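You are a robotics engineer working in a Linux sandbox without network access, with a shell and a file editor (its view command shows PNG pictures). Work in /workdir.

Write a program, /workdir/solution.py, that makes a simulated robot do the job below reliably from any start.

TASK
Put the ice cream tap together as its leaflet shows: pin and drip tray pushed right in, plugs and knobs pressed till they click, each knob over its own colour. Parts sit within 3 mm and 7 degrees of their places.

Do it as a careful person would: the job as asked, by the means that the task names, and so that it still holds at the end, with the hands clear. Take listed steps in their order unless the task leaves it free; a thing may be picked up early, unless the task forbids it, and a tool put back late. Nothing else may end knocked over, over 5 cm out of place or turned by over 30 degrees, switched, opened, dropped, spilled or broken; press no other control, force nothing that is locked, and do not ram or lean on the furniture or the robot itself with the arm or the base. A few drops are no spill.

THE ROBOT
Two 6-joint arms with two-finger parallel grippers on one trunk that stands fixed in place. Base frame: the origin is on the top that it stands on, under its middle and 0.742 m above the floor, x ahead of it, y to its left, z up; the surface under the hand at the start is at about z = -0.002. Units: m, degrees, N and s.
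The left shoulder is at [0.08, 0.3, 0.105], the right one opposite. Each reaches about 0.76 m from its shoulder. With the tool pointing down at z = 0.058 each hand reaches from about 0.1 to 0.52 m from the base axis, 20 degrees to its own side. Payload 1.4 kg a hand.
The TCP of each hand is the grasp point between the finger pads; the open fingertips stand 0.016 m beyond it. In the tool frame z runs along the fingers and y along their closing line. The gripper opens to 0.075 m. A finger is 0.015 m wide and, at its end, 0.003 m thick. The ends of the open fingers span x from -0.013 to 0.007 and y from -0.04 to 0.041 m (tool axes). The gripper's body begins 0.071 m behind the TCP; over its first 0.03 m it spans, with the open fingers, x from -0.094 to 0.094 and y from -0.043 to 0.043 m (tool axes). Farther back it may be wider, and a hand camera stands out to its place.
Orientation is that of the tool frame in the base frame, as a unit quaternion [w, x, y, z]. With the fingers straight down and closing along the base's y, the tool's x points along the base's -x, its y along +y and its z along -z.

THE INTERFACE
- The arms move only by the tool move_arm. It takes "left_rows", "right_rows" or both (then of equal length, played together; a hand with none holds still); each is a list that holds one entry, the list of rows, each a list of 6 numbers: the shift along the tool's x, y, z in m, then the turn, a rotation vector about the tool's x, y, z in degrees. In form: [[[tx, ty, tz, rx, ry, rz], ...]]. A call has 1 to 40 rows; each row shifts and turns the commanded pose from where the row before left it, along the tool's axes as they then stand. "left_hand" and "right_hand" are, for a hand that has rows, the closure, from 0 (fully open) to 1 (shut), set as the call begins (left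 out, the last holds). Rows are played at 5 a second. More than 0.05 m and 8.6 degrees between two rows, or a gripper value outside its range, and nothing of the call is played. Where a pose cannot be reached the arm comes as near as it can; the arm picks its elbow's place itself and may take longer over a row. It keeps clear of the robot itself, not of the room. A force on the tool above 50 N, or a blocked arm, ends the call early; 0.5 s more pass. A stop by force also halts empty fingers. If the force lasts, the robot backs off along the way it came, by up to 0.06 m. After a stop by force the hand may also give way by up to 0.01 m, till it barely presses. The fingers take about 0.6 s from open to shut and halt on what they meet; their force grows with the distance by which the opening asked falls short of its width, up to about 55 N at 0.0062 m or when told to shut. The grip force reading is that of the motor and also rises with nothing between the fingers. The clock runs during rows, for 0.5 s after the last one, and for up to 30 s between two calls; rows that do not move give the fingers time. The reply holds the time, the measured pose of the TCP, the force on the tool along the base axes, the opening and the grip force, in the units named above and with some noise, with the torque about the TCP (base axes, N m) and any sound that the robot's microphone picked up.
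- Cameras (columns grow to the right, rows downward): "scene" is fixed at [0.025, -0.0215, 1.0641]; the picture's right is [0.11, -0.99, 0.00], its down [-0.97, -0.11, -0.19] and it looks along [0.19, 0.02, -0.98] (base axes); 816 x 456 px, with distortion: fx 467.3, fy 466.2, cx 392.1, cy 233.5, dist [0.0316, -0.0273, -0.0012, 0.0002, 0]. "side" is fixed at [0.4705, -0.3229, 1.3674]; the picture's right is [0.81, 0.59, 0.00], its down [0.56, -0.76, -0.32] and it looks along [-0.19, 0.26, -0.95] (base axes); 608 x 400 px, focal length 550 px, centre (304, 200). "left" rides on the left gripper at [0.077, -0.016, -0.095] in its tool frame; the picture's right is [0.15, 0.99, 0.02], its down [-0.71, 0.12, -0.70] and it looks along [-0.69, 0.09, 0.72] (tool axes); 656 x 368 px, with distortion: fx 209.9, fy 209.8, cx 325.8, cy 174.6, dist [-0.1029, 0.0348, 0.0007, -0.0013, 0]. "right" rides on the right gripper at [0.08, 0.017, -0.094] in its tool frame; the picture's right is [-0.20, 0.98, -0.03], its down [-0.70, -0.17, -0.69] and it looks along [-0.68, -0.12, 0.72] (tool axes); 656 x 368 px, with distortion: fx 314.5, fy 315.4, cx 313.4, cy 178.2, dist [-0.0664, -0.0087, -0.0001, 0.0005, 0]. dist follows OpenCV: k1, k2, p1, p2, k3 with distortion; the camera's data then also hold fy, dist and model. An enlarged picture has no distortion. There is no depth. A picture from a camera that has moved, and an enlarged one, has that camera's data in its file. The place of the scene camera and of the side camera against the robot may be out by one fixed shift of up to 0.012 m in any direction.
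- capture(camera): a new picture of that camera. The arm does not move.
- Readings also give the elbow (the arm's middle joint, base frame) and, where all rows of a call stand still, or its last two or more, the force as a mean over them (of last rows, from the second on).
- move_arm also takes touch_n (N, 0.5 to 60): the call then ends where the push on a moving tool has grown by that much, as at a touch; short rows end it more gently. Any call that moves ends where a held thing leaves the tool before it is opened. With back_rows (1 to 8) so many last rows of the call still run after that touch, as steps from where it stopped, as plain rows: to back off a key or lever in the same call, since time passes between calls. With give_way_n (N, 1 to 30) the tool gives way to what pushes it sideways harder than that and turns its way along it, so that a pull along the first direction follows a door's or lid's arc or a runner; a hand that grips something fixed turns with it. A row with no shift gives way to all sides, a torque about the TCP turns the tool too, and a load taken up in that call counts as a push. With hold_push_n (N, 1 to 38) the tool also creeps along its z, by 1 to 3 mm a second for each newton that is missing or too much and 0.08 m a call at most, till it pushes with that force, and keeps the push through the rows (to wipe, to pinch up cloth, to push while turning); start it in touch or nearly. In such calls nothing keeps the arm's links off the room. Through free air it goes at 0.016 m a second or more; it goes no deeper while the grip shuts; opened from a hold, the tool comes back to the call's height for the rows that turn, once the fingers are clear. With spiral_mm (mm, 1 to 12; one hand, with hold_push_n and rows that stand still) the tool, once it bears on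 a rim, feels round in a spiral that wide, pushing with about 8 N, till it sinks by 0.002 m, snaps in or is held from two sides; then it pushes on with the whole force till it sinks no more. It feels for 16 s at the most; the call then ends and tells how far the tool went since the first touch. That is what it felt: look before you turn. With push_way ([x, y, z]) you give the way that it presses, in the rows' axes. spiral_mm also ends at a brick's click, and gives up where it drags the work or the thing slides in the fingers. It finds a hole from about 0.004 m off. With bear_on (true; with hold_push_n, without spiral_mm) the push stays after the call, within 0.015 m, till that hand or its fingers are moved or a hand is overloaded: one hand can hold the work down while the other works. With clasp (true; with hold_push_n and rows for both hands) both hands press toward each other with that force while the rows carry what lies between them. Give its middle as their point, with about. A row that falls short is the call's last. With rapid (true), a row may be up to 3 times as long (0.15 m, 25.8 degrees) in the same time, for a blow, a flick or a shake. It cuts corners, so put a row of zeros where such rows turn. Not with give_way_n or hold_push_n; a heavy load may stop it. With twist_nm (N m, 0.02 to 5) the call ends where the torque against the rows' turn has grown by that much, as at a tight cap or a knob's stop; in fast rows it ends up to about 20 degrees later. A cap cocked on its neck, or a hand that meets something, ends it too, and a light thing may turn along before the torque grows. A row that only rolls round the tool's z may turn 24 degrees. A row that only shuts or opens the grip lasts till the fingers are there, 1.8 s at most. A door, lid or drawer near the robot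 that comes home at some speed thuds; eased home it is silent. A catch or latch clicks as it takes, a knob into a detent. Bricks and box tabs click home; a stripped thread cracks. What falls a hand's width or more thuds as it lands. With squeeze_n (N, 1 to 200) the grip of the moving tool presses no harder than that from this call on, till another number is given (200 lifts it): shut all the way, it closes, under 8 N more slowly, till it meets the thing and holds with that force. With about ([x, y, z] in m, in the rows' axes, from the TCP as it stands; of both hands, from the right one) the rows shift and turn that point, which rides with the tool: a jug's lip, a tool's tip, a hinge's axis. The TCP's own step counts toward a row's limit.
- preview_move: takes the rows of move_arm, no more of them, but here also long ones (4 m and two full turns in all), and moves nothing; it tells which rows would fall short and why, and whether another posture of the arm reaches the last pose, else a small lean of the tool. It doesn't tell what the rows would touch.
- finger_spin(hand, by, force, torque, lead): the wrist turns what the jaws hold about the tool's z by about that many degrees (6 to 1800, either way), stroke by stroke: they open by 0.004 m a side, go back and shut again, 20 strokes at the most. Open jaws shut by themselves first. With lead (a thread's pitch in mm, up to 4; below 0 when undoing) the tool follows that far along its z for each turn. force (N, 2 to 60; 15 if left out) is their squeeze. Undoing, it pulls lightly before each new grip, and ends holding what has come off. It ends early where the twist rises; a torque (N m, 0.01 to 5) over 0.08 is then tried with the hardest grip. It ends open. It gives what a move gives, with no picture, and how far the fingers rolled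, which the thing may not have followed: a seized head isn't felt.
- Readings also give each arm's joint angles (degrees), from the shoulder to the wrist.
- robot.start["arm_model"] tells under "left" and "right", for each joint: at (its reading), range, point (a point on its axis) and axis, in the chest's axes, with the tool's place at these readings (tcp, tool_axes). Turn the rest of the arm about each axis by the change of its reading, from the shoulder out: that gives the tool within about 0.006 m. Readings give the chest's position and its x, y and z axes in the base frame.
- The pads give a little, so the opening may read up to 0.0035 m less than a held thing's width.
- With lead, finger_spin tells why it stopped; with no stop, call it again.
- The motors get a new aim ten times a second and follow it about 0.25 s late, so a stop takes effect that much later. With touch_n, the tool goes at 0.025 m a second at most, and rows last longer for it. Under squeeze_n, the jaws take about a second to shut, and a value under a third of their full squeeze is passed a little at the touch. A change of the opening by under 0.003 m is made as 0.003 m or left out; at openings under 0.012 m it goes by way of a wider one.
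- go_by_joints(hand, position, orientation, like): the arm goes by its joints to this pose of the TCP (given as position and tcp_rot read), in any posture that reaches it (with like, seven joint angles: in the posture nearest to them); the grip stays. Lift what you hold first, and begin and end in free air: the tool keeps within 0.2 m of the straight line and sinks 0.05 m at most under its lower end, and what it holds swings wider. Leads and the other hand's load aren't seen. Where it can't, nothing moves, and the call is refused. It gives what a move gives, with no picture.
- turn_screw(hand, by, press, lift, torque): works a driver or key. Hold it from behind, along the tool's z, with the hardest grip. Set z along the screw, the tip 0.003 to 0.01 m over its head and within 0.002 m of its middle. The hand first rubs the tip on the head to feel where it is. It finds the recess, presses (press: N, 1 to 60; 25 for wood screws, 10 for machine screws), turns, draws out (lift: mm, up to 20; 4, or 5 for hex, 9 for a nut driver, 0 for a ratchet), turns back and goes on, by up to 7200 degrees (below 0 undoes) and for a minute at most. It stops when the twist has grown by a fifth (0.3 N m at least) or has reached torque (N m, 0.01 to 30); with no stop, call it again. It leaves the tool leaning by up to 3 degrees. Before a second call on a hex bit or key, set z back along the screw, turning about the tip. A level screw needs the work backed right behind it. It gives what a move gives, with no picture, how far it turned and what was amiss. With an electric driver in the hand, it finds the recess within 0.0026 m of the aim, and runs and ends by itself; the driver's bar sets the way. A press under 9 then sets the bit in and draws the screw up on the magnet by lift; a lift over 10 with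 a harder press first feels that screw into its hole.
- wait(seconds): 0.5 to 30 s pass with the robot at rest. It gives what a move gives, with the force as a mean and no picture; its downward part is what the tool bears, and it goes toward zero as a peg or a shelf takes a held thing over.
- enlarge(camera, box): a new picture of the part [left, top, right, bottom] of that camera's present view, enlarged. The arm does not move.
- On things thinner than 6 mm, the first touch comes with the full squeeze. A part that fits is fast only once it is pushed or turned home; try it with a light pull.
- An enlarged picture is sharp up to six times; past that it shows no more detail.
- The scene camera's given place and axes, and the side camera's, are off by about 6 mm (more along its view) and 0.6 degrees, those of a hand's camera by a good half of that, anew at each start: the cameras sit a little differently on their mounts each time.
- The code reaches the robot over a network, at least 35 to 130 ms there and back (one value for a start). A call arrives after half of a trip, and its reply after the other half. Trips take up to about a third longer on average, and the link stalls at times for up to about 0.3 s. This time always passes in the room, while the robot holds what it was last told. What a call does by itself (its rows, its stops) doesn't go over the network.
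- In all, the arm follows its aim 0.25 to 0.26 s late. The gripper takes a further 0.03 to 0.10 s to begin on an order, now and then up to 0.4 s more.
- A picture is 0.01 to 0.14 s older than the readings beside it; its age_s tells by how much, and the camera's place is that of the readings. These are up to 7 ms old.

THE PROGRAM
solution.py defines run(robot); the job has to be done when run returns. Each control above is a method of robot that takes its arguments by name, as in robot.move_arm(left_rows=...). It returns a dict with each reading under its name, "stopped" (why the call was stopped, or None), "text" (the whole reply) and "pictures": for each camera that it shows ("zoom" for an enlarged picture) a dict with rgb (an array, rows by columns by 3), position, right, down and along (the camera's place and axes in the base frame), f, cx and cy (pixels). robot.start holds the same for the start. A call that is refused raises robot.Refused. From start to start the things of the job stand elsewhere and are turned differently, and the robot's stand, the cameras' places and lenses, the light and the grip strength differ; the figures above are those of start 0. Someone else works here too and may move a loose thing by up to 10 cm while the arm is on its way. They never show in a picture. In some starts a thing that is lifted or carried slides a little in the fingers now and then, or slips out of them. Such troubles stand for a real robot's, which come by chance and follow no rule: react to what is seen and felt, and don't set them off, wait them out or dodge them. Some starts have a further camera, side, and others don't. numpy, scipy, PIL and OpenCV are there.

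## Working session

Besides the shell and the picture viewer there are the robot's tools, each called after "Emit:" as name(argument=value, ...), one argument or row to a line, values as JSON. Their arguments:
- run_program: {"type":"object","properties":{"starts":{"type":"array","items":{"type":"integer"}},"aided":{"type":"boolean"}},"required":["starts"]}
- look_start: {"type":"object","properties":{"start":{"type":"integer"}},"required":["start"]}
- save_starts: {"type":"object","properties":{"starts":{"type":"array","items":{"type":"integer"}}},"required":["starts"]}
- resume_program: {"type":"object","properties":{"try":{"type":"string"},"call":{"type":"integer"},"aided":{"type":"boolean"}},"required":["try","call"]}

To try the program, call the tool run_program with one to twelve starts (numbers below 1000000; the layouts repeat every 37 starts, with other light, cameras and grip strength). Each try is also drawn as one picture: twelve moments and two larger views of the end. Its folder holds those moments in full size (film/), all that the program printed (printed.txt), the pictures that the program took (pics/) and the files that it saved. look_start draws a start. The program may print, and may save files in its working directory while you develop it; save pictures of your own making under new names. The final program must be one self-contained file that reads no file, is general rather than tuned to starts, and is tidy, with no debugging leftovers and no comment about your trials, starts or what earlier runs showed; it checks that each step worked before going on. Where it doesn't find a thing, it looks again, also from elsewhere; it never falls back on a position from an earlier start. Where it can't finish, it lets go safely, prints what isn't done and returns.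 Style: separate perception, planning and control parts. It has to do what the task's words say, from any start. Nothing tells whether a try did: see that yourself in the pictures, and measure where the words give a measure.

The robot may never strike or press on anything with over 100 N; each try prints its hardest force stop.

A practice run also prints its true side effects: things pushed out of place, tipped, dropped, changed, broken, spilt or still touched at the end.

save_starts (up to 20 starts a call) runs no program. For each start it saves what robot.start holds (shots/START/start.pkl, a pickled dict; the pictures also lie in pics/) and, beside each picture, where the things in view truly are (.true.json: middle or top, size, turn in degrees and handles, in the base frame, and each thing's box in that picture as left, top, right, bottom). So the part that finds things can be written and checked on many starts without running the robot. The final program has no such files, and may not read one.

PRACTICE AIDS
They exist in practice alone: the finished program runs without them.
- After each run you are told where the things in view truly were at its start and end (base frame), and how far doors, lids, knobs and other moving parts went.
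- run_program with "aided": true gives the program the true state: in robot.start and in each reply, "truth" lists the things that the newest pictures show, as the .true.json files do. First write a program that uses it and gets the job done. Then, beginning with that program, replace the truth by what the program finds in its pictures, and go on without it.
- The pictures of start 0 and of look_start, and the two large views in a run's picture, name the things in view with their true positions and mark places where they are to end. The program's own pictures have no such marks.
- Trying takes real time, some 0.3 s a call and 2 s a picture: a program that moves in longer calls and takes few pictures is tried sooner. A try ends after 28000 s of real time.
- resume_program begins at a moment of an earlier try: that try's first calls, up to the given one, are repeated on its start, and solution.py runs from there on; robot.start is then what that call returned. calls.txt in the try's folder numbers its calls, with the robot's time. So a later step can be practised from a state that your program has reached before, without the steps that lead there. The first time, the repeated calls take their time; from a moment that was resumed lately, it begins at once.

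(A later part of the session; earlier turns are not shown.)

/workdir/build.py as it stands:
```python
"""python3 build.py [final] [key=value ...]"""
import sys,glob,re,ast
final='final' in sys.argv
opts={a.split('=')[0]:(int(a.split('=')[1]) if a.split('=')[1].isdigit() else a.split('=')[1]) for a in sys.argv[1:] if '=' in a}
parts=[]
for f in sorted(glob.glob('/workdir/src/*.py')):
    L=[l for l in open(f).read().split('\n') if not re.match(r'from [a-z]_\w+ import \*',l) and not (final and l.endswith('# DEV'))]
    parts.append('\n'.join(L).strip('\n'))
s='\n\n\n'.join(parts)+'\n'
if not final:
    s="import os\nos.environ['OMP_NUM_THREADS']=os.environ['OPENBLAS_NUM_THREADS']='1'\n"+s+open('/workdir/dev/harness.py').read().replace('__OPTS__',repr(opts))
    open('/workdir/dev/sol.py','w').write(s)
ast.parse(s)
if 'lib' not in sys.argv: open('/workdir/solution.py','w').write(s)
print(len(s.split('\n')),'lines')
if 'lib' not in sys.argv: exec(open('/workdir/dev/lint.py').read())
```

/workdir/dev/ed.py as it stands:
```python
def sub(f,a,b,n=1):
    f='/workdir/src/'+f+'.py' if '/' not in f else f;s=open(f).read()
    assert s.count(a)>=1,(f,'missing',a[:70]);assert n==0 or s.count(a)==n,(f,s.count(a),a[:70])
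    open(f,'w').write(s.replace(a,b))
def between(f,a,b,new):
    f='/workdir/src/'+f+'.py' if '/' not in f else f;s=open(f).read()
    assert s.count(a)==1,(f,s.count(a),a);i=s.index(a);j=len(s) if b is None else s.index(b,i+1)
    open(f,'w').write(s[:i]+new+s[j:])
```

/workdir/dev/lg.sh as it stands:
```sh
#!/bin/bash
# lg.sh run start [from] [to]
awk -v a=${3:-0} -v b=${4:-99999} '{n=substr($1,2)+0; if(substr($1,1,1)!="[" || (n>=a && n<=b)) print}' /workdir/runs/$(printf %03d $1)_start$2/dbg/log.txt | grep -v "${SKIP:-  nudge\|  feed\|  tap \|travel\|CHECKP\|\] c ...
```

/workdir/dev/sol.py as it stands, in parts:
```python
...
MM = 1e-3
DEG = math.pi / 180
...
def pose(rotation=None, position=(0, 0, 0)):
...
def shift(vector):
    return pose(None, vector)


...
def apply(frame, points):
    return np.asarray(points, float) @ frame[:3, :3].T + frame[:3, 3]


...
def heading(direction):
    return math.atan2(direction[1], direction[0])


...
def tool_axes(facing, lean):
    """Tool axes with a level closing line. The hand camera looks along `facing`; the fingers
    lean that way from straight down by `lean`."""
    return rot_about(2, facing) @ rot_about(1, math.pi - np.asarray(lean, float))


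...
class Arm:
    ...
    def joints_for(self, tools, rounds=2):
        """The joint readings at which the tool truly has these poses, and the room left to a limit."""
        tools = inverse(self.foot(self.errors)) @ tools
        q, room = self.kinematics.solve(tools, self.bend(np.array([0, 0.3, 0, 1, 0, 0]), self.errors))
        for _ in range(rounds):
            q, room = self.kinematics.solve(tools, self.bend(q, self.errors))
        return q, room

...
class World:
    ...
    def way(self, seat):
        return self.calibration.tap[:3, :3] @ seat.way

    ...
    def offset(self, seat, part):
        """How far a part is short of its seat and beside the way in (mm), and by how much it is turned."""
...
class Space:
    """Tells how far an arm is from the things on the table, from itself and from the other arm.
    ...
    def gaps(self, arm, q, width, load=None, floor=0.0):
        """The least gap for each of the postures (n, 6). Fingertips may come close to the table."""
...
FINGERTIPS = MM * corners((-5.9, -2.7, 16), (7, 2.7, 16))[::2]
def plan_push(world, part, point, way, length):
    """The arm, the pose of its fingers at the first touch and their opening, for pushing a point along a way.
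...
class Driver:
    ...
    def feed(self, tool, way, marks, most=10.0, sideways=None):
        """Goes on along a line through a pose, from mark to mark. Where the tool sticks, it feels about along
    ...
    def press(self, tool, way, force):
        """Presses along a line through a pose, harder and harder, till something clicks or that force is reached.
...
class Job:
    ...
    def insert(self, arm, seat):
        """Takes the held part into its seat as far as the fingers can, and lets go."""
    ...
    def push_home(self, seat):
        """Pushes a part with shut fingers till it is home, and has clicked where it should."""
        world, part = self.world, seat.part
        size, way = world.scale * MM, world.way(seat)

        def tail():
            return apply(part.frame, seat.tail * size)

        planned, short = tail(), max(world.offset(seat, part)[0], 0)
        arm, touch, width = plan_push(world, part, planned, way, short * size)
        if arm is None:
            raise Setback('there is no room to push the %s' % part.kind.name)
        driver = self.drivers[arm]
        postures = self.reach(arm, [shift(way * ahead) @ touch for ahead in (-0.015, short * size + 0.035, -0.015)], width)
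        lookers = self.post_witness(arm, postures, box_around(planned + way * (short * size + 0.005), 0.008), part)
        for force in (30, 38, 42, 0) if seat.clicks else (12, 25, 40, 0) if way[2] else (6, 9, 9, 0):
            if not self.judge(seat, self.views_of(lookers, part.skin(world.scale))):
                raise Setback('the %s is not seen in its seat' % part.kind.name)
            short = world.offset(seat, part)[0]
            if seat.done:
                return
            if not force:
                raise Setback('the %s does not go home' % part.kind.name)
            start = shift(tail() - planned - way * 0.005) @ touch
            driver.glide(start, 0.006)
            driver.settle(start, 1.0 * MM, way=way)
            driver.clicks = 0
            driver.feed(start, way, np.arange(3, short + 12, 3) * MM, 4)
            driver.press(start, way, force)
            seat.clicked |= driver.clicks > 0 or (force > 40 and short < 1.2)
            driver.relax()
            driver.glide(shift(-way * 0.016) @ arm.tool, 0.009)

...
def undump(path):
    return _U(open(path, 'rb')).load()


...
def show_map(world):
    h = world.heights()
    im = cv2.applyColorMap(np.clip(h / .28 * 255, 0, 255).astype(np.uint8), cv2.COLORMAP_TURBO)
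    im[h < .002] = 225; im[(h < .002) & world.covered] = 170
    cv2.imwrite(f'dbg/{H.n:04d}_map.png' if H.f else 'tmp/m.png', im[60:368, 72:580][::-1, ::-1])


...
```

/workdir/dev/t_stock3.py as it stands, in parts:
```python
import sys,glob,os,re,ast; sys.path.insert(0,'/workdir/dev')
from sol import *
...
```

```bash
cd /workdir && ls runs/033_start66/dbg/*_ck.pkl | tail -4; cat > dev/t_push3.py <<'E'
import sys,glob,os,re,ast; sys.path.insert(0,'/workdir/dev')
from sol import *
job=undump('/workdir/runs/033_start66/dbg/1048_ck.pkl'); w=job.world
seat=job.steps[-1][0]; part=seat.part; size=w.scale*MM; way=w.way(seat)
p=apply(part.frame,seat.tail*size); short=w.offset(seat,part)[0]
print(p,short,plan_push(w,part,p,way,short*size))
show_map(w)
space=Space(w,part); whole=Space(w)
facings, leans = np.meshgrid([0, math.pi], np.arange(-10, 71, 5) * DEG)
axes, width = tool_axes(heading(way) + facings, leans * np.cos(facings)).reshape(-1, 3, 3), 0.065
tips = FINGERTIPS @ np.swapaxes(axes, 1, 2); foremost = np.exp((tips @ way) / MM)
touch = (tips * foremost[..., None]).sum(1) / foremost.sum(1, keepdims=True); tools = pose(axes, p - touch)
for arm in w.arms:
  for t,f,l in zip(tools,facings.ravel(),leans.ravel()):
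    q,room=arm.joints_for(np.array([shift(way*a)@t for a in (short*size,-0.015,short*size+0.03)]),1)
    if room.min()>-2*DEG: print(arm.hand,round(f/DEG),round(l/DEG),(room/DEG).round(),(q[:2,4]/DEG).round(),(space.gaps(arm,q[:2],width)/MM).round(),(whole.gaps(arm,q[1:2],width)/MM).round())
E
python3 dev/t_push3.py
```

```text
runs/033_start66/dbg/0978_ck.pkl
runs/033_start66/dbg/1000_ck.pkl
runs/033_start66/dbg/1048_ck.pkl
runs/033_start66/dbg/1101_ck.pkl
[ 0.222 -0.051  0.018] 40.12295913328134 (None, None, 0.065)
left 0 -10 [ 7. 16. -1.] [-8. -8.] [-10. -10.] [-10.]
left 0 -5 [13. 20.  7.] [-5. -5.] [-10. -10.] [-10.]
left 0 0 [18. 25. 13.] [-1. -1.] [-10. -10.] [-10.]
left 0 5 [21. 28. 16.] [2. 3.] [-10.  -8.] [-8.]
left 0 10 [24. 30. 20.] [6. 7.] [-10.  -2.] [-2.]
left 0 15 [26. 32. 23.] [10. 11.] [-10.   6.] [6.]
left 0 20 [29. 34. 26.] [14. 15.] [-10.  15.] [11.]
left 0 25 [31. 36. 29.] [18. 20.] [-10.  24.] [13.]
left 0 30 [34. 37. 31.] [22. 25.] [-15.  17.] [14.]
left 0 35 [36. 39. 34.] [27. 30.] [-11.   8.] [8.]
left 0 40 [38. 41. 36.] [31. 35.] [-4.  1.] [1.]
left 0 45 [40. 42. 38.] [36. 40.] [ 4. -5.] [-5.]
left 0 50 [42. 43. 40.] [41. 45.] [  4. -10.] [-10.]
left 0 55 [42. 38. 42.] [46. 50.] [-10. -13.] [-13.]
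left 0 60 [38. 33. 40.] [50. 55.] [-10. -13.] [-13.]
left 0 65 [33. 28. 36.] [55. 60.] [-10. -10.] [-10.]
left 0 70 [29. 23. 32.] [59. 65.] [-10. -15.] [-15.]
right 0 -10 [28. 31. 25.] [ 9. 10.] [-10. -10.] [-10.]
right 0 -5 [31. 33. 29.] [6. 6.] [-10. -10.] [-10.]
right 180 -5 [ 6. 16.  0.] [6. 6.] [-10. -10.] [-10.]
right 0 0 [34. 35. 32.] [1. 2.] [-10. -10.] [-10.]
right 180 0 [ 9. 20.  3.] [1. 1.] [-10. -15.] [-15.]
right 0 5 [36. 37. 35.] [-3. -3.] [-10. -11.] [-11.]
right 180 5 [12. 23.  6.] [-3. -4.] [-17.  -3.] [-3.]
right 0 10 [38. 38. 36.] [-7. -8.] [-10.  -2.] [-2.]
right 180 10 [14. 26.  9.] [-8. -9.] [-12.  10.] [10.]
right 0 15 [39. 39. 38.] [-12. -13.] [-10.   6.] [6.]
right 180 15 [17. 29. 11.] [-13. -14.] [-17.  23.] [17.]
right 0 20 [41. 40. 39.] [-17. -18.] [-10.  15.] [11.]
right 180 20 [20. 32. 14.] [-19. -19.] [-16.  20.] [17.]
right 0 25 [42. 39. 41.] [-22. -23.] [-10.   4.] [4.]
right 180 25 [23. 35. 16.] [-24. -23.] [-7.  8.] [8.]
right 0 30 [43. 36. 42.] [-27. -28.] [-15.  -9.] [-9.]
right 180 30 [25. 39. 18.] [-29. -28.] [ 4. -4.] [-4.]
right 0 35 [43. 32. 43.] [-33. -34.] [-11. -15.] [-15.]
right 180 35 [28. 41. 21.] [-34. -33.] [ 5. -5.] [-5.]
right 0 40 [43. 28. 44.] [-38. -39.] [-4. -7.] [-7.]
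right 180 40 [31. 41. 23.] [-39. -37.] [  4. -20.] [-20.]
right 0 45 [41. 24. 45.] [-43. -44.] [  4. -14.] [-14.]
right 180 45 [34. 40. 25.] [-44. -42.] [ -4. -33.] [-33.]
right 0 50 [38. 20. 41.] [-48. -48.] [  4. -21.] [-21.]
right 180 50 [37. 38. 27.] [-48. -46.] [-14. -46.] [-46.]
right 0 55 [34. 14. 35.] [-54. -53.] [-10. -26.] [-26.]
right 180 55 [35. 37. 30.] [-53. -50.] [-19. -58.] [-58.]
right 0 60 [29.  8. 30.] [-59. -57.] [-10. -29.] [-29.]
right 180 60 [30. 34. 29.] [-58. -53.] [-20. -69.] [-69.]
right 0 65 [24.  1. 25.] [-64. -61.] [-10. -25.] [-25.]
right 180 65 [26. 30. 24.] [-62. -57.] [-25. -79.] [-79.]
right 180 70 [21. 26. 19.] [-67. -60.] [-34. -87.] [-87.]
```

View /workdir/tmp/m.png

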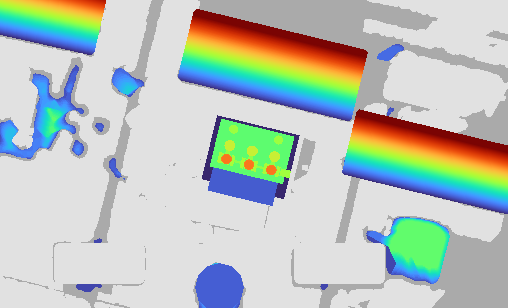

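```bash
cd /workdir && python3 - <<'E'
import sys; sys.path.insert(0,'dev')
from ed import *
sub('j_job','''        """Pushes a part with shut fingers till it is home, and has clicked where it should."""''',
'''        """Pushes a part with the fingertips till it is home, and has clicked where it should. Where no one pose
        of the hand has room for the whole way, the rest of it is left for another push."""''')
sub('j_job','''        arm, touch, width = plan_push(world, part, planned, way, short * size)
        if arm is None:
            raise''','''        for rest in (0, 0.3 * short, 0.6 * short) if short > 15 else (0,):
            arm, touch, width = plan_push(world, part, planned, way, (short - rest) * size)
            if arm:
                break
        else:
            raise''')
sub('j_job','''            if seat.done:
                return
            if not force:''','''            if seat.done or (rest and short < rest + 4):
                return
            if not force:''')
sub('j_job','''            driver.feed(start, way, np.arange(3, short + 12, 3) * MM, 4)
            driver.press(start, way, force)
''','''            driver.feed(start, way, np.arange(3, short - rest + (7 if rest else 12), 3) * MM, 4)
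            if not rest:
                driver.press(start, way, force)
''')
E
python3 build.py lib
a=$(grep "transfer drip" runs/033_start67/dbg/log.txt | head -1 | tr -d '[' | cut -d' ' -f1); SKIP='  nudge\|  feed\|  tap \|travel\|CHECKP\|\] cal\|stock\|settled\|recognise' W=110 dev/lg.sh 33 67 $a | head -50; grep -B12 -A0 SETBACK runs/033_start57/dbg/log.txt | grep -v nudge | cut -c1-130; grep "checked" runs/033_start57/dbg/log.txt | tail -3
```

```text
3101 lines
[929 1509s] seated 0.57 82 [-0.381 0.753 0.41 ]
[929 1509s] transfer drip tray [-43. 0. 8.] right 0.7 lean 0 None
[939 1525s] picked drip tray miss 1.1 width 2.4
[942 1528s] held 0.86 68 [-0.7 -0. 0.2 -0.1 0.3 -0.1] [145. 154.]
[949 1544s] held 0.54 158 [0.6 0. 1.8 0.1 -1.7 -0.3] [120. 120. 137. 141. -50. -97. -45.]
[949 1544s] offset [64.774 6.656 2.046]
[956 1552s] held 0.57 152 [0. 0.4 -0.2 0.2 -0.6 -0.4] [128. 151. 152. 76. -11. -55. -41.]
[956 1552s] offset [54.472 3.676 0.906]
[959 1555s] held 0.61 149 [-2.7 0.1 -0.2 0.2 -0.1 -0.1] [141. 151. 174. 74. -55. -59. -31.]
[959 1555s] offset [54.685 3.556 0.391]
[963 1559s] held 0.61 149 [0.1 0.1 0.2 0.2 -0. -0. ] [165. 172. 173. 71. -10. -37. -75.]
[963 1559s] offset [54.16 2.082 0.276]
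[974 1580s] held 0.62 149 [0.3 -0.1 -0. 0.1 -0.1 0.2] [167. 179. 178. 47. -12. -10. 26.]
[974 1580s] offset [45.079 5.264 1.534]
[979 1585s] held 0.61 145 [0. -0.8 -0. 0.1 0.1 0.1] [167. 171.]
[979 1585s] offset [56.116 5.295 1.409]
[983 1588s] held 0.64 144 [0. 0. 0.4 -0.1 -0.5 -0.1] [180. 189.]
[983 1588s] offset [54.63 1.653 0.528]
[994 1604s] held 0.61 147 [-0.3 0.6 -0.1 0.3 -0.3 -0.3] [155. 173. 173. 67. 6. -11. -25.]
[994 1604s] offset [47.208 6.635 1.143]
[998 1608s] held 0.63 141 [0.4 -0.6 0.1 0. 0. 0.3] [175. 178.]
[998 1608s] offset [56.957 5.375 1.06 ]
[1002 1611s] held 0.63 150 [-0.3 0.6 0.6 -0.1 -0.3 -0.2] [169. 190.]
[1002 1611s] offset [55.393 2.541 0.639]
[1013 1630s] held 0.63 147 [0.2 0.2 -0.3 0.1 -0. 0.1] [176. 184.]
[1013 1630s] offset [44.613 7.075 1.45 ]
[1018 1634s] held 0.62 142 [0.1 -0.7 -0.2 0.1 0.1 0.1] [173. 176.]
[1018 1634s] offset [56.632 8.621 1.497]
[1022 1637s] held 0.64 147 [0. 0.1 0.4 -0.2 -0.4 -0.1] [177. 188.]
[1022 1637s] offset [54.534 1.829 0.767]
[1032 1651s] held 0.62 144 [-0.2 0.6 -0.3 0.4 -0.2 -0.2] [153. 173. 173. 67. 2. -14. -123.]
[1032 1651s] offset [46.788 7.726 1.322]
[1036 1656s] held 0.64 137 [0.2 -0.7 0.1 0. 0.1 0.3] [172. 177.]
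[1036 1656s] offset [55.823 6.12 0.703]
[1043 1662s] held 0.62 147 [-0.2 0.8 0.6 -0.1 -0.3 -0.3] [162. 178. 175. 80. -24. -73. -143.]
[1043 1662s] offset [54.648 2.806 0.394]
[1054 1682s] held 0.65 145 [0.4 0.1 -0.4 0.1 -0.1 0.2] [183. 194.]
[1054 1682s] offset [45.242 9.363 1.23 ]
[1059 1686s] held 0.63 140 [-0.1 -0.8 -0.2 -0. 0.2 0.1] [170. 175.]
[1059 1686s] offset [56.383 9.674 1.152]
[1060 1688s] SETBACK the drip tray does not go in 
[1066 1700s] held 0.65 67 [2.1 0. 1.1 0.1 0.2 0.5] [39. 81. 94. 22. -7. -74. -94.]
[1125 1820s] transfer drip tray [-43. 0. 8.] left 0.7 lean 10 None
[1134 1842s] picked drip tray miss 0.3 width 2.4
[1137 1845s] held 0.85 69 [-0.1 0. -0.1 -0.1 -0.2 -0.2] [137. 143.]
[1141 1854s] held 0.6 66 [-0.5 0.2 2.4 0.1 -0.9 0.7] [66. 66. 79. 2. -5. -16. -37.]
[1141 1854s] offset [68.138 8.735 1.106]
[1147 1861s] held 0.61 66 [0.3 0.1 0.1 0. -0.2 0.1] [71. 82. 82. 46. -5. -13. -25.]
[1147 1861s] offset [54.56 1.738 0.202]
[1155 1869s] held 0.64 67 [-2.4 -0. -1.8 -0.2 0.6 -0.3] [25. 76. 90. 36. -2. -9. 12.]
[822 1190s]   tap left 0.66 261 [-0.2 -0.3 -0.5  0.  -0.   0. ]
[822 1190s]   tap right 0.71 381 [-0.5 -0.   0.1  0.   0.1  0. ]
[822 1190s] seated 0.34 65 [7.82  1.932 2.236]
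[822 1190s] CHECKPOINT real 1908 cpu 157 pics 177
[825 1197s] travel left [3, 1, 1] [-42.  15. -28.  72.  -4.  10.] lack [ 0.3 -1.5  1.2 -1.1 -0.2  0.3]
[826 1199s] travel right [0, 1, 0] [ 6. -5. -3. 81. 54. -6.] lack [ 0.3  0.4 -0.1 -0.2  0.5  0.3]
[828 1199s]   tap left 0.67 381 [ 1.6 -0.2 -0.3 -0.2  0.1 -0.1]
[828 1199s]   tap right 0.7 382 [-0.1 -0.  -0.  -0.   0.1  0. ]
[828 1199s] seated 0.01 77 [7.824 1.933 2.236]
[828 1199s] SETBACK the vanilla knob is not seen in its seat 
[525 794s] checked lever True True True
[527 794s] checked lever True True True
[881 1312s] checked vanilla knob False False False
```

```bash
cd /workdir && ls && wc -l src/*.py && python3 build.py tmax=4000 && ls runs | tail -15
```

```text
build.py
dev
pics
runs
shots
solution.py
src
start0
tmp
   221 src/a_geometry.py
   192 src/b_shapes.py
   130 src/c_models.py
   308 src/d_fit.py
   244 src/e_calibration.py
   279 src/f_table.py
   367 src/g_world.py
   484 src/h_planning.py
   200 src/i_control.py
   541 src/j_job.py
  2966 total
3101 lines
032_start158
032_start159
032_start29
033_start57
033_start58
033_start59
033_start60
033_start61
033_start62
033_start63
033_start64
033_start65
033_start66
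033_start67
033_start68
```

```bash
cd /workdir && cat src/j_job.py
```

```text
from i_control import *

# ======================================================================================
# Control: both arms at the job
# ======================================================================================

SETBACKS, SETBACKS_IN_A_ROW = 20, 6
# A picture with too little in it can make a fit fail. That is taken like any other setback.
TROUBLES = (Setback, ValueError, IndexError, cv2.error)


def box_around(points, margin):
    return np.concatenate([point + corners([-margin] * 3, [margin] * 3) for point in np.reshape(points, (-1, 3))])


def has_slipped(planned, in_hand):
    return (slip_between(planned, in_hand) > [6 * MM, 8 * DEG]).any()


class Job:
    def __init__(self, robot):
        self.world, self.drivers = World(robot.start), {}
        for arm in self.world.arms:
            self.drivers[arm] = Driver(robot, self.world, arm, self.drivers)
        self.steps, self.surveys, self.failures, self.attempt = [], 0, 0, None

    # Getting about

    def space_for(self, arm, postures=()):
        """The space around an arm, with the other arm in it. Arms that are already close may stay so."""
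        other = self.world.other(arm)
        space = Space(self.world).beside(other, [other.q, *postures], load_of(other, self.world.scale))
        space.closeness = max(0.01 - space.from_other_arm(arm, arm.q[None], load_of(arm, self.world.scale))[0], 0.0)
        return space

    def travel(self, arm, goal, width=None, ahead=(), make_way=True):
        """Takes an arm to a posture. The other arm makes way for that and for the postures ahead."""
        driver, load = self.drivers[arm], load_of(arm, self.world.scale)
        for swing in (None, 0, 40 * DEG, -25 * DEG) if make_way else (None,):
            if swing is None or self.park(self.world.other(arm), swing) or self.park(arm):
                space = self.space_for(arm)
                route = space.route(arm, arm.q, goal, arm.width if width is None else width, load)
                if route and space.from_other_arm(arm, np.vstack(route), load).min() > 0.002 \
                        and space.from_other_arm(arm, np.vstack([goal, *ahead]), load).min() > 0.012:
                    break
        else:
            return False
        up, across, down = route
        if len(up):
            driver.follow(up + driver.band.mean(0))
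        driver.renew_aim()
        driver.follow(across + driver.band.mean(0), width)
        lack = np.abs(across[-1] - arm.q).max()
        driver.aim_known &= lack < 2.2 * DEG
        if lack > 6 * DEG:
            driver.aim = arm.read
            raise Setback('the %s arm did not get where it was sent' % arm.hand)
        driver.renew_aim()
        if len(down):
            driver.follow(down + np.clip(driver.lag, *driver.band))
        log('travel', arm.hand, [len(leg) for leg in route], (goal / DEG).round(), 'lack', ((goal - arm.q) / DEG).round(1))  # DEV
        return True

    def park(self, arm, swing=0.0):
        """Takes an arm to its place of rest, swung outward by so much."""
        goal = (PARK + swing * np.eye(6)[0]) * arm.mirror
        return norm(arm.q - goal) < 3 * DEG or self.travel(arm, goal, make_way=False)

    def park_both(self):
        for arm in self.world.arms + self.world.arms[:1]:
            self.park(arm)

    def reach(self, arm, tools, width=None):
        """Takes an arm to the first of some tool poses, with room for the others."""
        postures = arm.joints_for(np.array(tools))[0]
        self.attempt = arm, postures[0]
        if not self.travel(arm, postures[0], width, postures[1:]):
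            raise Setback('no free way for the %s arm' % arm.hand)
        return postures

    def face(self, arm, points, dislike, without=None, postures=None):
        """Takes an arm's camera to where it sees these points, clear of the other arm's postures.
        Gives the line of sight, or None."""
        world = self.world
        space = Space(world) if postures is None else self.space_for(arm, postures)
        space.closeness = 0.0
        blockers = world.blockers(without) + (world.overview.blockers[1:] if world.overview else [])
        if postures is not None:
            other = world.other(arm)
            blockers += hand_nodes(Node(other.tool_at([other.q, *postures][-1]), shapes=PALM + WRIST), other.width)
        for posture in plan_looks(space, arm, points, blockers, dislike):
            if self.travel(arm, posture, make_way=postures is None):
                return unit(points.mean(0) - (arm.tool @ arm.mount())[:3, 3])
        return None

    # Looking the bench over

    def survey(self):
        """Finds the tap, the loose parts and what else stands about. Each time it looks from new places."""
        world, views = self.world, []
        turn = (0, 9, -9, 5, -5)[self.surveys % 5]
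        for arm in world.arms:
            for posture in plan_sweeps(world, arm, turn):
                if self.travel(arm, posture, WIDE_OPEN):
                    views.append(self.drivers[arm].look())
            self.park(arm)
        if not self.surveys:
            world.learn_cameras(views)
        self.surveys += 1
        first_time = world.overview is None
        if (first_time or len(world.track_tap(views, 6 * MM, SURE)) < 3) and not world.find_tap(views):
            raise Setback('the tap is not in sight')
        close = [view for arm in world.arms for view in self.circle_tap(arm, 3 if first_time else 1)]
        if first_time:
            world.find_tap(close, moved=False)
        if len(set(world.track_tap(views * first_time + close, 6 * MM, SURE))) < 2 * first_time:
            raise Setback('the tap is not seen by both hands')
        log('cal', world.calibration.state[:5], *[(arm.errors / Arm.SPREAD).round(1) for arm in world.arms])  # DEV
        if not world.flavours and not world.read_labels(views + close):
            raise Setback('the labels cannot be read')
        dump('survey', (world, views + close))  # DEV
        self.steps = self.steps or leaflet_steps(world.flavours)
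        self.check_seats([seat for seat in self.unlocked_seats() if seat.part])
        former = world.take_stock(views + close)
        log('stock', [(part.kind.name[:5], round(part.support, 2)) for part in world.parts])  # DEV
        self.clear_doubts(former)
        if not first_time:
            self.check_seats([seat for seat in self.unlocked_seats() if not seat.part and world.missing(seat.kind)])
        show_map(world)  # DEV

    def circle_tap(self, arm, count):
        """Views of what is behind the tap, of its front, and of its top."""
        top = [(x, y, TOP + 2) for x in (-10, 50) for y in (-75, 75)]
        behind = [(x, y, 25) for x in (85, 115) for y in (-100, -35, 35, 100)] + [(20, y, 25) for y in (-125, 125)]
        front = [(FRONT - 3, y, TOP - 25) for y in ROWS]
        sights, views = [], []
        for points, dip in ((behind + top, 70), (front + top, 35), (top, 50))[:count]:
            sight = self.face(arm, self.world.on_tap(points), unlike(sights, dip * DEG))
            if sight is not None:
                sights.append(sight)
                views.append(self.drivers[arm].look())
        self.park(arm)
        return views

    def inspect(self, kind, place, expected=None):
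        """Looks closely, from two sides, for a part at a place."""
        world, sights, views = self.world, [], []
        points = apply(expected.frame, kind.cover * world.scale * MM) if expected else box_around(place + 0.02 * EZ, 0.015)
        for arm in sorted(world.arms, key=lambda arm: norm(arm.kinematics.base - place)):
            while len(views) < 2:
                sight = self.face(arm, points, unlike(sights, 48 * DEG), expected)
                if sight is None:
                    break
                sights.append(sight)
                views.append(self.drivers[arm].look(points, 0.022 if expected else min(kind.radius, 100) * MM))
        return world.recognise(kind, views, place, 0.02, expected) if views else None

    def clear_doubts(self, former):
        """Inspects the parts that the wide views leave unsure. For those still missing, it inspects where
        they were before, and where the wide views show something like them."""
        world = self.world
        for part in [part for kind in STOCK for part in world.loose(kind) if part.support < 0.5]:
            seen = self.inspect(part.kind, part.middle(world.scale), part)
            world.parts = [other for other in world.parts if other is not part] + [seen] * bool(seen)
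            world.draw_map()
        for kind in [kind for kind in STOCK if world.missing(kind)]:
            taken = world.explained(8 * MM)
            before = [part.middle(world.scale) * [1, 1, 0] + EZ * world.table for part in former if part.kind is kind]
            before = [place for place in before if not taken[cell_of(place)]]
            leads = [place for place in world.overview.leads(kind, taken)
                     if min(norm(place - arm.kinematics.base) for arm in world.arms) < 0.65]
            near = before[0] if before else world.calibration.tap[:3, 3]
            for place in before + sorted(leads[:8], key=lambda place: norm(place - near))[:4]:
                seen = self.inspect(kind, place) if world.missing(kind) else None
                if seen and not world.explained(0)[cell_of(seen.middle(world.scale))]:
                    world.parts.append(seen)
                    world.draw_map()

    # Taking parts up and putting them down

    def pick(self, transfer):
        """Takes a part off the table. Gives False where it lies otherwise than the plan had it."""
        world, part, arm = self.world, transfer.part, transfer.arm
        driver, kind, planned = self.drivers[arm], part.kind, part.frame @ transfer.grasp
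        points, width = apply(part.frame, kind.cover * world.scale * MM), transfer.width + 2 * transfer.margin
        peek = plan_peek(Space(world), arm, backed_off(planned, HOVER), points, width)
        self.reach(arm, [peek, backed_off(planned, HOVER), planned], width)
        seen = world.recognise(kind, [driver.look(points, 0.02)], part.middle(world.scale), 0.015, part)
        if seen is None:
            raise Setback('the %s is not where it was' % kind.name)
        part.frame = seen.frame
        tool = min(part.frame @ kind.turns @ transfer.grasp, key=lambda option: norm(option - planned))
        if norm((tool - planned)[:3, 3]) > 8 * MM or norm(twist_between(planned, tool)[3:]) > 14 * DEG \
                or arm.joints_for(tool)[1] < 0:
            return False
        driver.glide(backed_off(tool, HOVER), 0.06)
        driver.settle(backed_off(tool, HOVER), 3 * MM)
        way = unit((tool - backed_off(tool, HOVER))[:3, 3])
        if driver.feed(backed_off(tool, HOVER), way, HOVER * np.array([0.3, 0.6, 0.85, 1])) < HOVER - 5 * MM:
            raise Setback('the fingers meet something over the %s' % kind.name)
        miss = driver.settle(tool, 1.3 * MM, tries=3)
        driver.grip(0.0)
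        log('picked', kind.name, 'miss %.1f width %.1f' % (miss / MM, arm.width / MM))  # DEV
        if not -5 * MM < arm.width - transfer.width < 3.5 * MM:
            driver.grip(max(width, arm.width + 8 * MM))
            raise Setback('the fingers missed the %s' % kind.name)
        in_hand = inverse(arm.tool) @ part.frame
        between_pads = (tool @ PINCH)[:3, 3] if kind is TRAY else part.middle(world.scale)
        part.in_hand, arm.held = squared(shift(-EY * apply(inverse(arm.tool), between_pads)[1]) @ in_hand), part
        driver.glide(backed_off(tool, HOVER), 0.025)
        self.check_grip(arm)
        if not self.watch_hand(arm):
            raise Setback('the %s is not seen in the fingers' % kind.name)
        return True

    def watch_hand(self, arm):
        return self.world.watch_held([self.drivers[arm].look(arm.held.skin(self.world.scale), 0.02)], 0.3)

    def has_lost(self, arm):
        return arm.width < min(arm.held.kind.width / 4, 3) * MM

    def check_grip(self, arm):
        if self.has_lost(arm):
            raise Setback('the %s has slipped out of the fingers' % arm.held.kind.name)

    def let_go(self, arm, margin):
        driver, part = self.drivers[arm], arm.held
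        driver.relax()
        part.in_hand, arm.held = None, None
        driver.grip(arm.width + (2 * margin + 1.5) * MM)
        driver.glide(backed_off(arm.tool, 0.02), 0.008)

    def put_down(self, arm, frames):
        """Puts the held part on the table, in whichever of these poses is easiest."""
        world, driver, part = self.world, self.drivers[arm], arm.held
        for _ in range(3):
            planned, tool = part.in_hand, plan_put_down(world, arm, np.array(frames))
            if tool is None:
                raise Setback('the %s cannot be put down as it is held' % part.kind.name)
            self.reach(arm, [backed_off(tool, HOVER), tool])
            self.check_grip(arm)
            self.watch_hand(arm)
            if not has_slipped(planned, part.in_hand):
                tool = tool @ planned @ inverse(part.in_hand)
                break
        above = shift(8 * MM * EZ) @ tool
        driver.glide(above, 0.012)
        driver.settle(above, 1.5 * MM)
        driver.feed(above, -EZ, np.array([3, 6, 8, 9]) * MM, 6)
        self.let_go(arm, 10)

    # Seating

    def post_witness(self, arm, postures, points, part):
        """Brings the other arm's camera to where it sees these points from another side. Gives the arms
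        that can look."""
        other = self.world.other(arm)
        own_sight = unit(points.mean(0) - (arm.tool_at(postures[-1]) @ arm.mount())[:3, 3])
        return [arm] + [other] * (self.face(other, points, unlike([own_sight], 30 * DEG), part, postures) is not None)

    def views_of(self, lookers, points):
        """Views of some points and of the nearest part of the tap's top; the calibration learns from them."""
        middle = apply(inverse(self.world.calibration.tap), points.mean(0)) / MM
        points = np.vstack([points, self.world.on_tap(np.clip(middle, (HINGE_X, -70, TOP), (PLUG_X, 70, TOP)))])
        views = [self.drivers[arm].look(points, 0.04) for arm in lookers]
        self.world.calibration.loosen_tap(0.15 * MM)
        stand = [Node(self.world.calibration.tap, shapes=STAND, scale=self.world.scale, traced=middle[2] < TOP / 2)]
        if not self.world.track_tap(views, 4 * MM, 0.38, stand) and len(views) != 1:
            raise Setback('the tap is not where it was')
        return views

    def insert(self, arm, seat):
        """Takes the held part into its seat as far as the fingers can, and lets go."""
        world, driver, part = self.world, self.drivers[arm], arm.held
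        size, planned = world.scale * MM, plan_seating(world, arm, seat)
        if planned is None:
            raise Setback('the %s cannot be seated as it is held' % part.kind.name)
        part.in_hand = planned

        def tool_at(short):
            lift = seat.lift * MM + 6 * MM * (short >= seat.entry + 8 and not seat.way[2])
            return shift(EZ * lift) @ world.seat_frame(seat, short) @ inverse(part.in_hand)

        def shown():
            return np.vstack([part.skin(world.scale), mouth])

        def observe(slack):
            self.check_grip(arm)
            seen = world.watch_held(self.views_of(lookers, shown()), slack)
            log('offset', np.array(world.offset(seat, part)) / [1, 1, DEG])  # DEV
            return seen

        def go_to(short, tolerance):
            if has_slipped(planned, part.in_hand) or arm.joints_for(tool_at(short))[1] < -DEG:
                raise Slipped('the %s keeps slipping in the fingers' % part.kind.name)
            driver.glide(tool_at(short), 0.007)
            miss = driver.settle(tool_at(short), tolerance, apply(part.in_hand, seat.lead * size), world.way(seat))
            log('settled %.1f' % (miss / MM))  # DEV

        def line_up(short):
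            away, beside, _ = world.offset(seat, part)
            if away > seat.entry + 8 and (beside > 6 or not seat.way[2]):
                go_to(max(away - 4 * seat.way[2], seat.entry + 12), 2 * MM)
                go_to(seat.entry + 8, 3 * MM)
            for _ in range(4):
                go_to(short, 0.8 * MM)
                if not observe(0.3):
                    raise Setback('the %s is not seen in the fingers' % part.kind.name)
                if world.offset(seat, part)[1] < max(1.5, 1.7 * seat.lift):
                    return

        def back_out():
            depth = seat.entry + 8 - world.offset(seat, part)[0]
            driver.glide(shift(-world.way(seat) * max(depth, 1) * size) @ arm.tool, 0.006, False)

        def leave():
            part.seat, seat.part, seat.clicked = seat, part, driver.clicks > 0
            self.let_go(arm, 6)

        postures = self.reach(arm, [tool_at(short) for short in (seat.entry + STANDOFF, seat.release, seat.entry)])
        mouth = apply(world.seat_frame(seat, seat.entry + 2), seat.lead * size)
        near = part.kind.cover[np.linalg.norm(part.kind.cover - seat.lead, axis=1) < 45]
        points = np.vstack([apply(world.seat_frame(seat, seat.entry + 3), near * size), [mouth] * 5])
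        lookers = self.post_witness(arm, postures, points, part)
        if not observe(1):
            raise Setback('the %s is not seen in the fingers' % part.kind.name)
        start = seat.entry + 4
        length = start - seat.release + 0.5
        marks = [mark for mark in (2, 4, 6, 8.5, 11.5, 15, *range(19, 200, 5)) if mark < length - 1] + [length] * 2
        sideways, bias = seat.sideways @ world.calibration.tap[:3, :3].T, np.zeros(2)
        try:
            for aside in np.array([0, 2.5, -2.5, 5, -5]) * MM * (part.kind is TRAY):
                line_up(start)
                driver.clicks, line = 0, shift((bias + [aside, 0]) @ sideways) @ tool_at(start)
                driver.feed(line, world.way(seat), np.array(marks) * size, sideways=sideways)
                driver.relax()
                observe(0.3)
                short, beside, turned = world.offset(seat, part)
                if short < seat.caught and beside < 8.5 and turned < 12 * DEG:
                    break
                miss = apply(part.frame, seat.lead * size) - apply(world.seat_frame(seat), seat.lead * size)
                bias = bias / 2 - np.clip(sideways @ miss / 2, -MM, MM)
                back_out()
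                observe(0.6)
            else:
                raise Setback('the %s does not go in' % part.kind.name)
        except Setback:
            with contextlib.suppress(Setback):
                back_out()
            if world.offset(seat, part)[0] < seat.entry - 2:
                leave()
            raise
        leave()
        self.judge(seat, self.views_of(lookers, shown()))

    def deliver(self, arm, seat):
        for _ in range(2):
            with contextlib.suppress(Slipped):
                self.insert(arm, seat)
            if not arm.held:
                return
        self.insert(arm, seat)

    def judge(self, seat, views):
        """Notes whether the part in a seat is home. Tells whether it was seen."""
        seen = self.world.watch_seated(seat, views)
        if seen:
            short, beside, turned = self.world.offset(seat, seat.part)
            in_line = beside < 3.2 + seat.lift + 0.03 * norm(seat.lead - seat.tail) and turned < 7 * DEG
            near = in_line and short < (2.5 if seat.clicked or seat.done else 1.5)
            seat.done = near and (seat.clicked or not seat.clicks)
        return seen

    def check_seats(self, seats):
        """Looks which of these seats hold a part, and whether it is home."""
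        world, lookers, sights = self.world, [], []
        covers = [apply(world.seat_frame(seat), seat.kind.cover * world.scale * MM) for seat in seats]
        for arm in world.arms if seats else []:
            sight = self.face(arm, np.vstack(covers), unlike(sights, 40 * DEG), postures=[] if lookers else None)
            if sight is not None:
                lookers, sights = lookers + [arm], sights + [sight]
        for seat, cover in zip(seats, covers):
            views = self.views_of(lookers, cover)
            done = seat.done  # DEV
            world.parts = [part for part in world.parts if part is not seat.part]
            seat.part = seat.part or Part(seat.kind, world.seat_frame(seat, min(seat.entry, 60)))
            if self.judge(seat, views):
                seat.part.seat = seat
                world.parts.append(seat.part)
            else:
                seat.part, seat.done = None, False
            log('checked', seat.kind.name, done, seat.done, bool(seat.part))  # DEV

    def push_home(self, seat):
        """Pushes a part with the fingertips till it is home, and has clicked where it should. Where no one pose
        of the hand has room for the whole way, the rest of it is left for another push."""
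        world, part = self.world, seat.part
        size, way = world.scale * MM, world.way(seat)

        def tail():
            return apply(part.frame, seat.tail * size)

        planned, short = tail(), max(world.offset(seat, part)[0], 0)
        for rest in (0, 0.3 * short, 0.6 * short) if short > 15 else (0,):
            arm, touch, width = plan_push(world, part, planned, way, (short - rest) * size)
            if arm:
                break
        else:
            raise Setback('there is no room to push the %s' % part.kind.name)
        driver = self.drivers[arm]
        postures = self.reach(arm, [shift(way * ahead) @ touch for ahead in (-0.015, short * size + 0.035, -0.015)], width)
        lookers = self.post_witness(arm, postures, box_around(planned + way * (short * size + 0.005), 0.008), part)
        for force in (30, 38, 42, 0) if seat.clicks else (12, 25, 40, 0) if way[2] else (6, 9, 9, 0):
            if not self.judge(seat, self.views_of(lookers, part.skin(world.scale))):
                raise Setback('the %s is not seen in its seat' % part.kind.name)
            short = world.offset(seat, part)[0]
            if seat.done or (rest and short < rest + 4):
                return
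            if not force:
                raise Setback('the %s does not go home' % part.kind.name)
            start = shift(tail() - planned - way * 0.005) @ touch
            driver.glide(start, 0.006)
            driver.settle(start, 1.0 * MM, way=way)
            driver.clicks = 0
            driver.feed(start, way, np.arange(3, short - rest + (7 if rest else 12), 3) * MM, 4)
            if not rest:
                driver.press(start, way, force)
            seat.clicked |= driver.clicks > 0 or (force > 40 and short < 1.2)
            driver.relax()
            driver.glide(shift(-way * 0.016) @ arm.tool, 0.009)

    def fill(self, seats):
        """Fills one of these seats, the one farthest from where its parts lie."""
        world = self.world
        lying = [part.frame[:3, 3] for seat in seats for part in world.loose(seat.kind)]
        seats = sorted(seats, key=lambda seat: -sum(norm(world.on_tap(seat.place) - place) for place in lying))
        seats = [seat for seat in seats if world.loose(seat.kind)]
        if not seats:
            raise Setback('a part is not in sight')
        seats = [seat for seat in seats if seat.kind is seats[0].kind]
        for attempt in range(7):
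            transfers = plan_transfers(world, seats, 2.5 + 0.5 * attempt)
            if not transfers:
                break
            transfer = min(transfers, key=lambda option: seats.index(option.seat))
            log('transfer', transfer.part.kind.name, transfer.seat.place, transfer.arm.hand, round(transfer.cost, 1), 'lean', round(math.atan2(-transfer.grasp[2, 0], -transfer.grasp[2, 2]) / DEG), transfer.stopover and (len(transfer.stopover), transfer.stopover[0][:3, 3], transfer.width, transfer.margin))  # DEV
            if not self.pick(transfer):
                continue
            if transfer.stopover is None:
                world.tried.append((transfer.arm, transfer.grasp))
                return self.deliver(transfer.arm, transfer.seat)
            self.put_down(transfer.arm, transfer.stopover)
        raise Setback('the %s cannot be brought to its seat' % seats[0].kind.name)

    # The whole job

    def begin(self):
        for arm, driver in self.drivers.items():
            raised = pose(tool_axes(0, 15 * DEG), arm.read[:3, 3] + [-0.085, 0, 0.07])
            driver.send([blend(arm.read, raised, share) for share in (0.2, 0.5, 0.8, 1)])
            driver.follow([PARK * arm.mirror])

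    def clear_hands(self):
        """Puts down what the hands still hold, and parks them."""
        world = self.world
        for arm, driver in self.drivers.items():
            driver.relax()
            if arm.held and self.has_lost(arm):
                world.drop(arm)
            if arm.held:
                self.put_down(arm, [frame for frame, _ in stopovers(world, Space(world), arm.held.kind)])
        self.park_both()

    def unlocked_seats(self):
        """The seats of the step in hand, and those of the levers while no pin holds them."""
        for before, step in zip([[]] + self.steps, self.steps):
            if not all(seat.done for seat in step):
                return [seat for seat in before * (step[0].kind is PIN) + step if not (seat.clicks and seat.done)]
        return []

    def assemble(self):
        for step in self.steps:
            while not all(seat.done for seat in step):
                checkpoint(self)  # DEV
                count, waiting = sum(seat.done for seat in step), [seat for seat in step if seat.part and not seat.done]
                if waiting:
                    self.push_home(waiting[0])
                else:
                    self.fill([seat for seat in step if not seat.part])
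                if step[0].kind is LEVER and all(seat.done for seat in step):
                    self.check_seats(step)
                    if not all(seat.done for seat in step):
                        raise Setback('a lever has shifted')
                if sum(seat.done for seat in step) > count:
                    self.failures, self.world.mishaps, self.world.tried = 0, [], []

    def note_setback(self, setback):
        log('SETBACK', setback, '' if isinstance(setback, Setback) else __import__('traceback').format_exc())  # DEV
        print('Setback:', setback)
        self.world.mishaps += [self.attempt] * bool(self.attempt)
        self.failures, self.attempt = self.failures + 1, None

    def finish(self):
        """Leaves the hands empty and clear, and tells what is not done."""
        for _ in range(4):
            try:
                self.clear_hands()
                break
            except TROUBLES as setback:
                self.note_setback(setback)
        for arm, driver in self.drivers.items():
            with contextlib.suppress(Setback):
                if arm.held:
                    height = arm.held.skin(self.world.scale)[:, 2].min() - self.world.table
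                    driver.feed(arm.tool, -EZ, np.arange(0, max(height, 0) + 5 * MM, 4 * MM), 6)
                    self.let_go(arm, 10)
                    self.park(arm)
        undone = [seat.kind.name for step in self.steps for seat in step if not seat.done] if self.steps else ['all steps']
        log('FINISH', undone)  # DEV
        print('Not done: ' + ', '.join(undone) if undone else 'The tap is put together.')

    def work(self):
        for count in range(SETBACKS):
            try:
                if count or self.surveys:
                    self.clear_hands()
                else:
                    self.begin()
                self.survey()
                self.assemble()
                break
            except TROUBLES as setback:
                self.note_setback(setback)
            if self.failures >= SETBACKS_IN_A_ROW:
                break
        self.finish()


def run(robot):
    cv2.setNumThreads(1)
    Job(robot).work()
```

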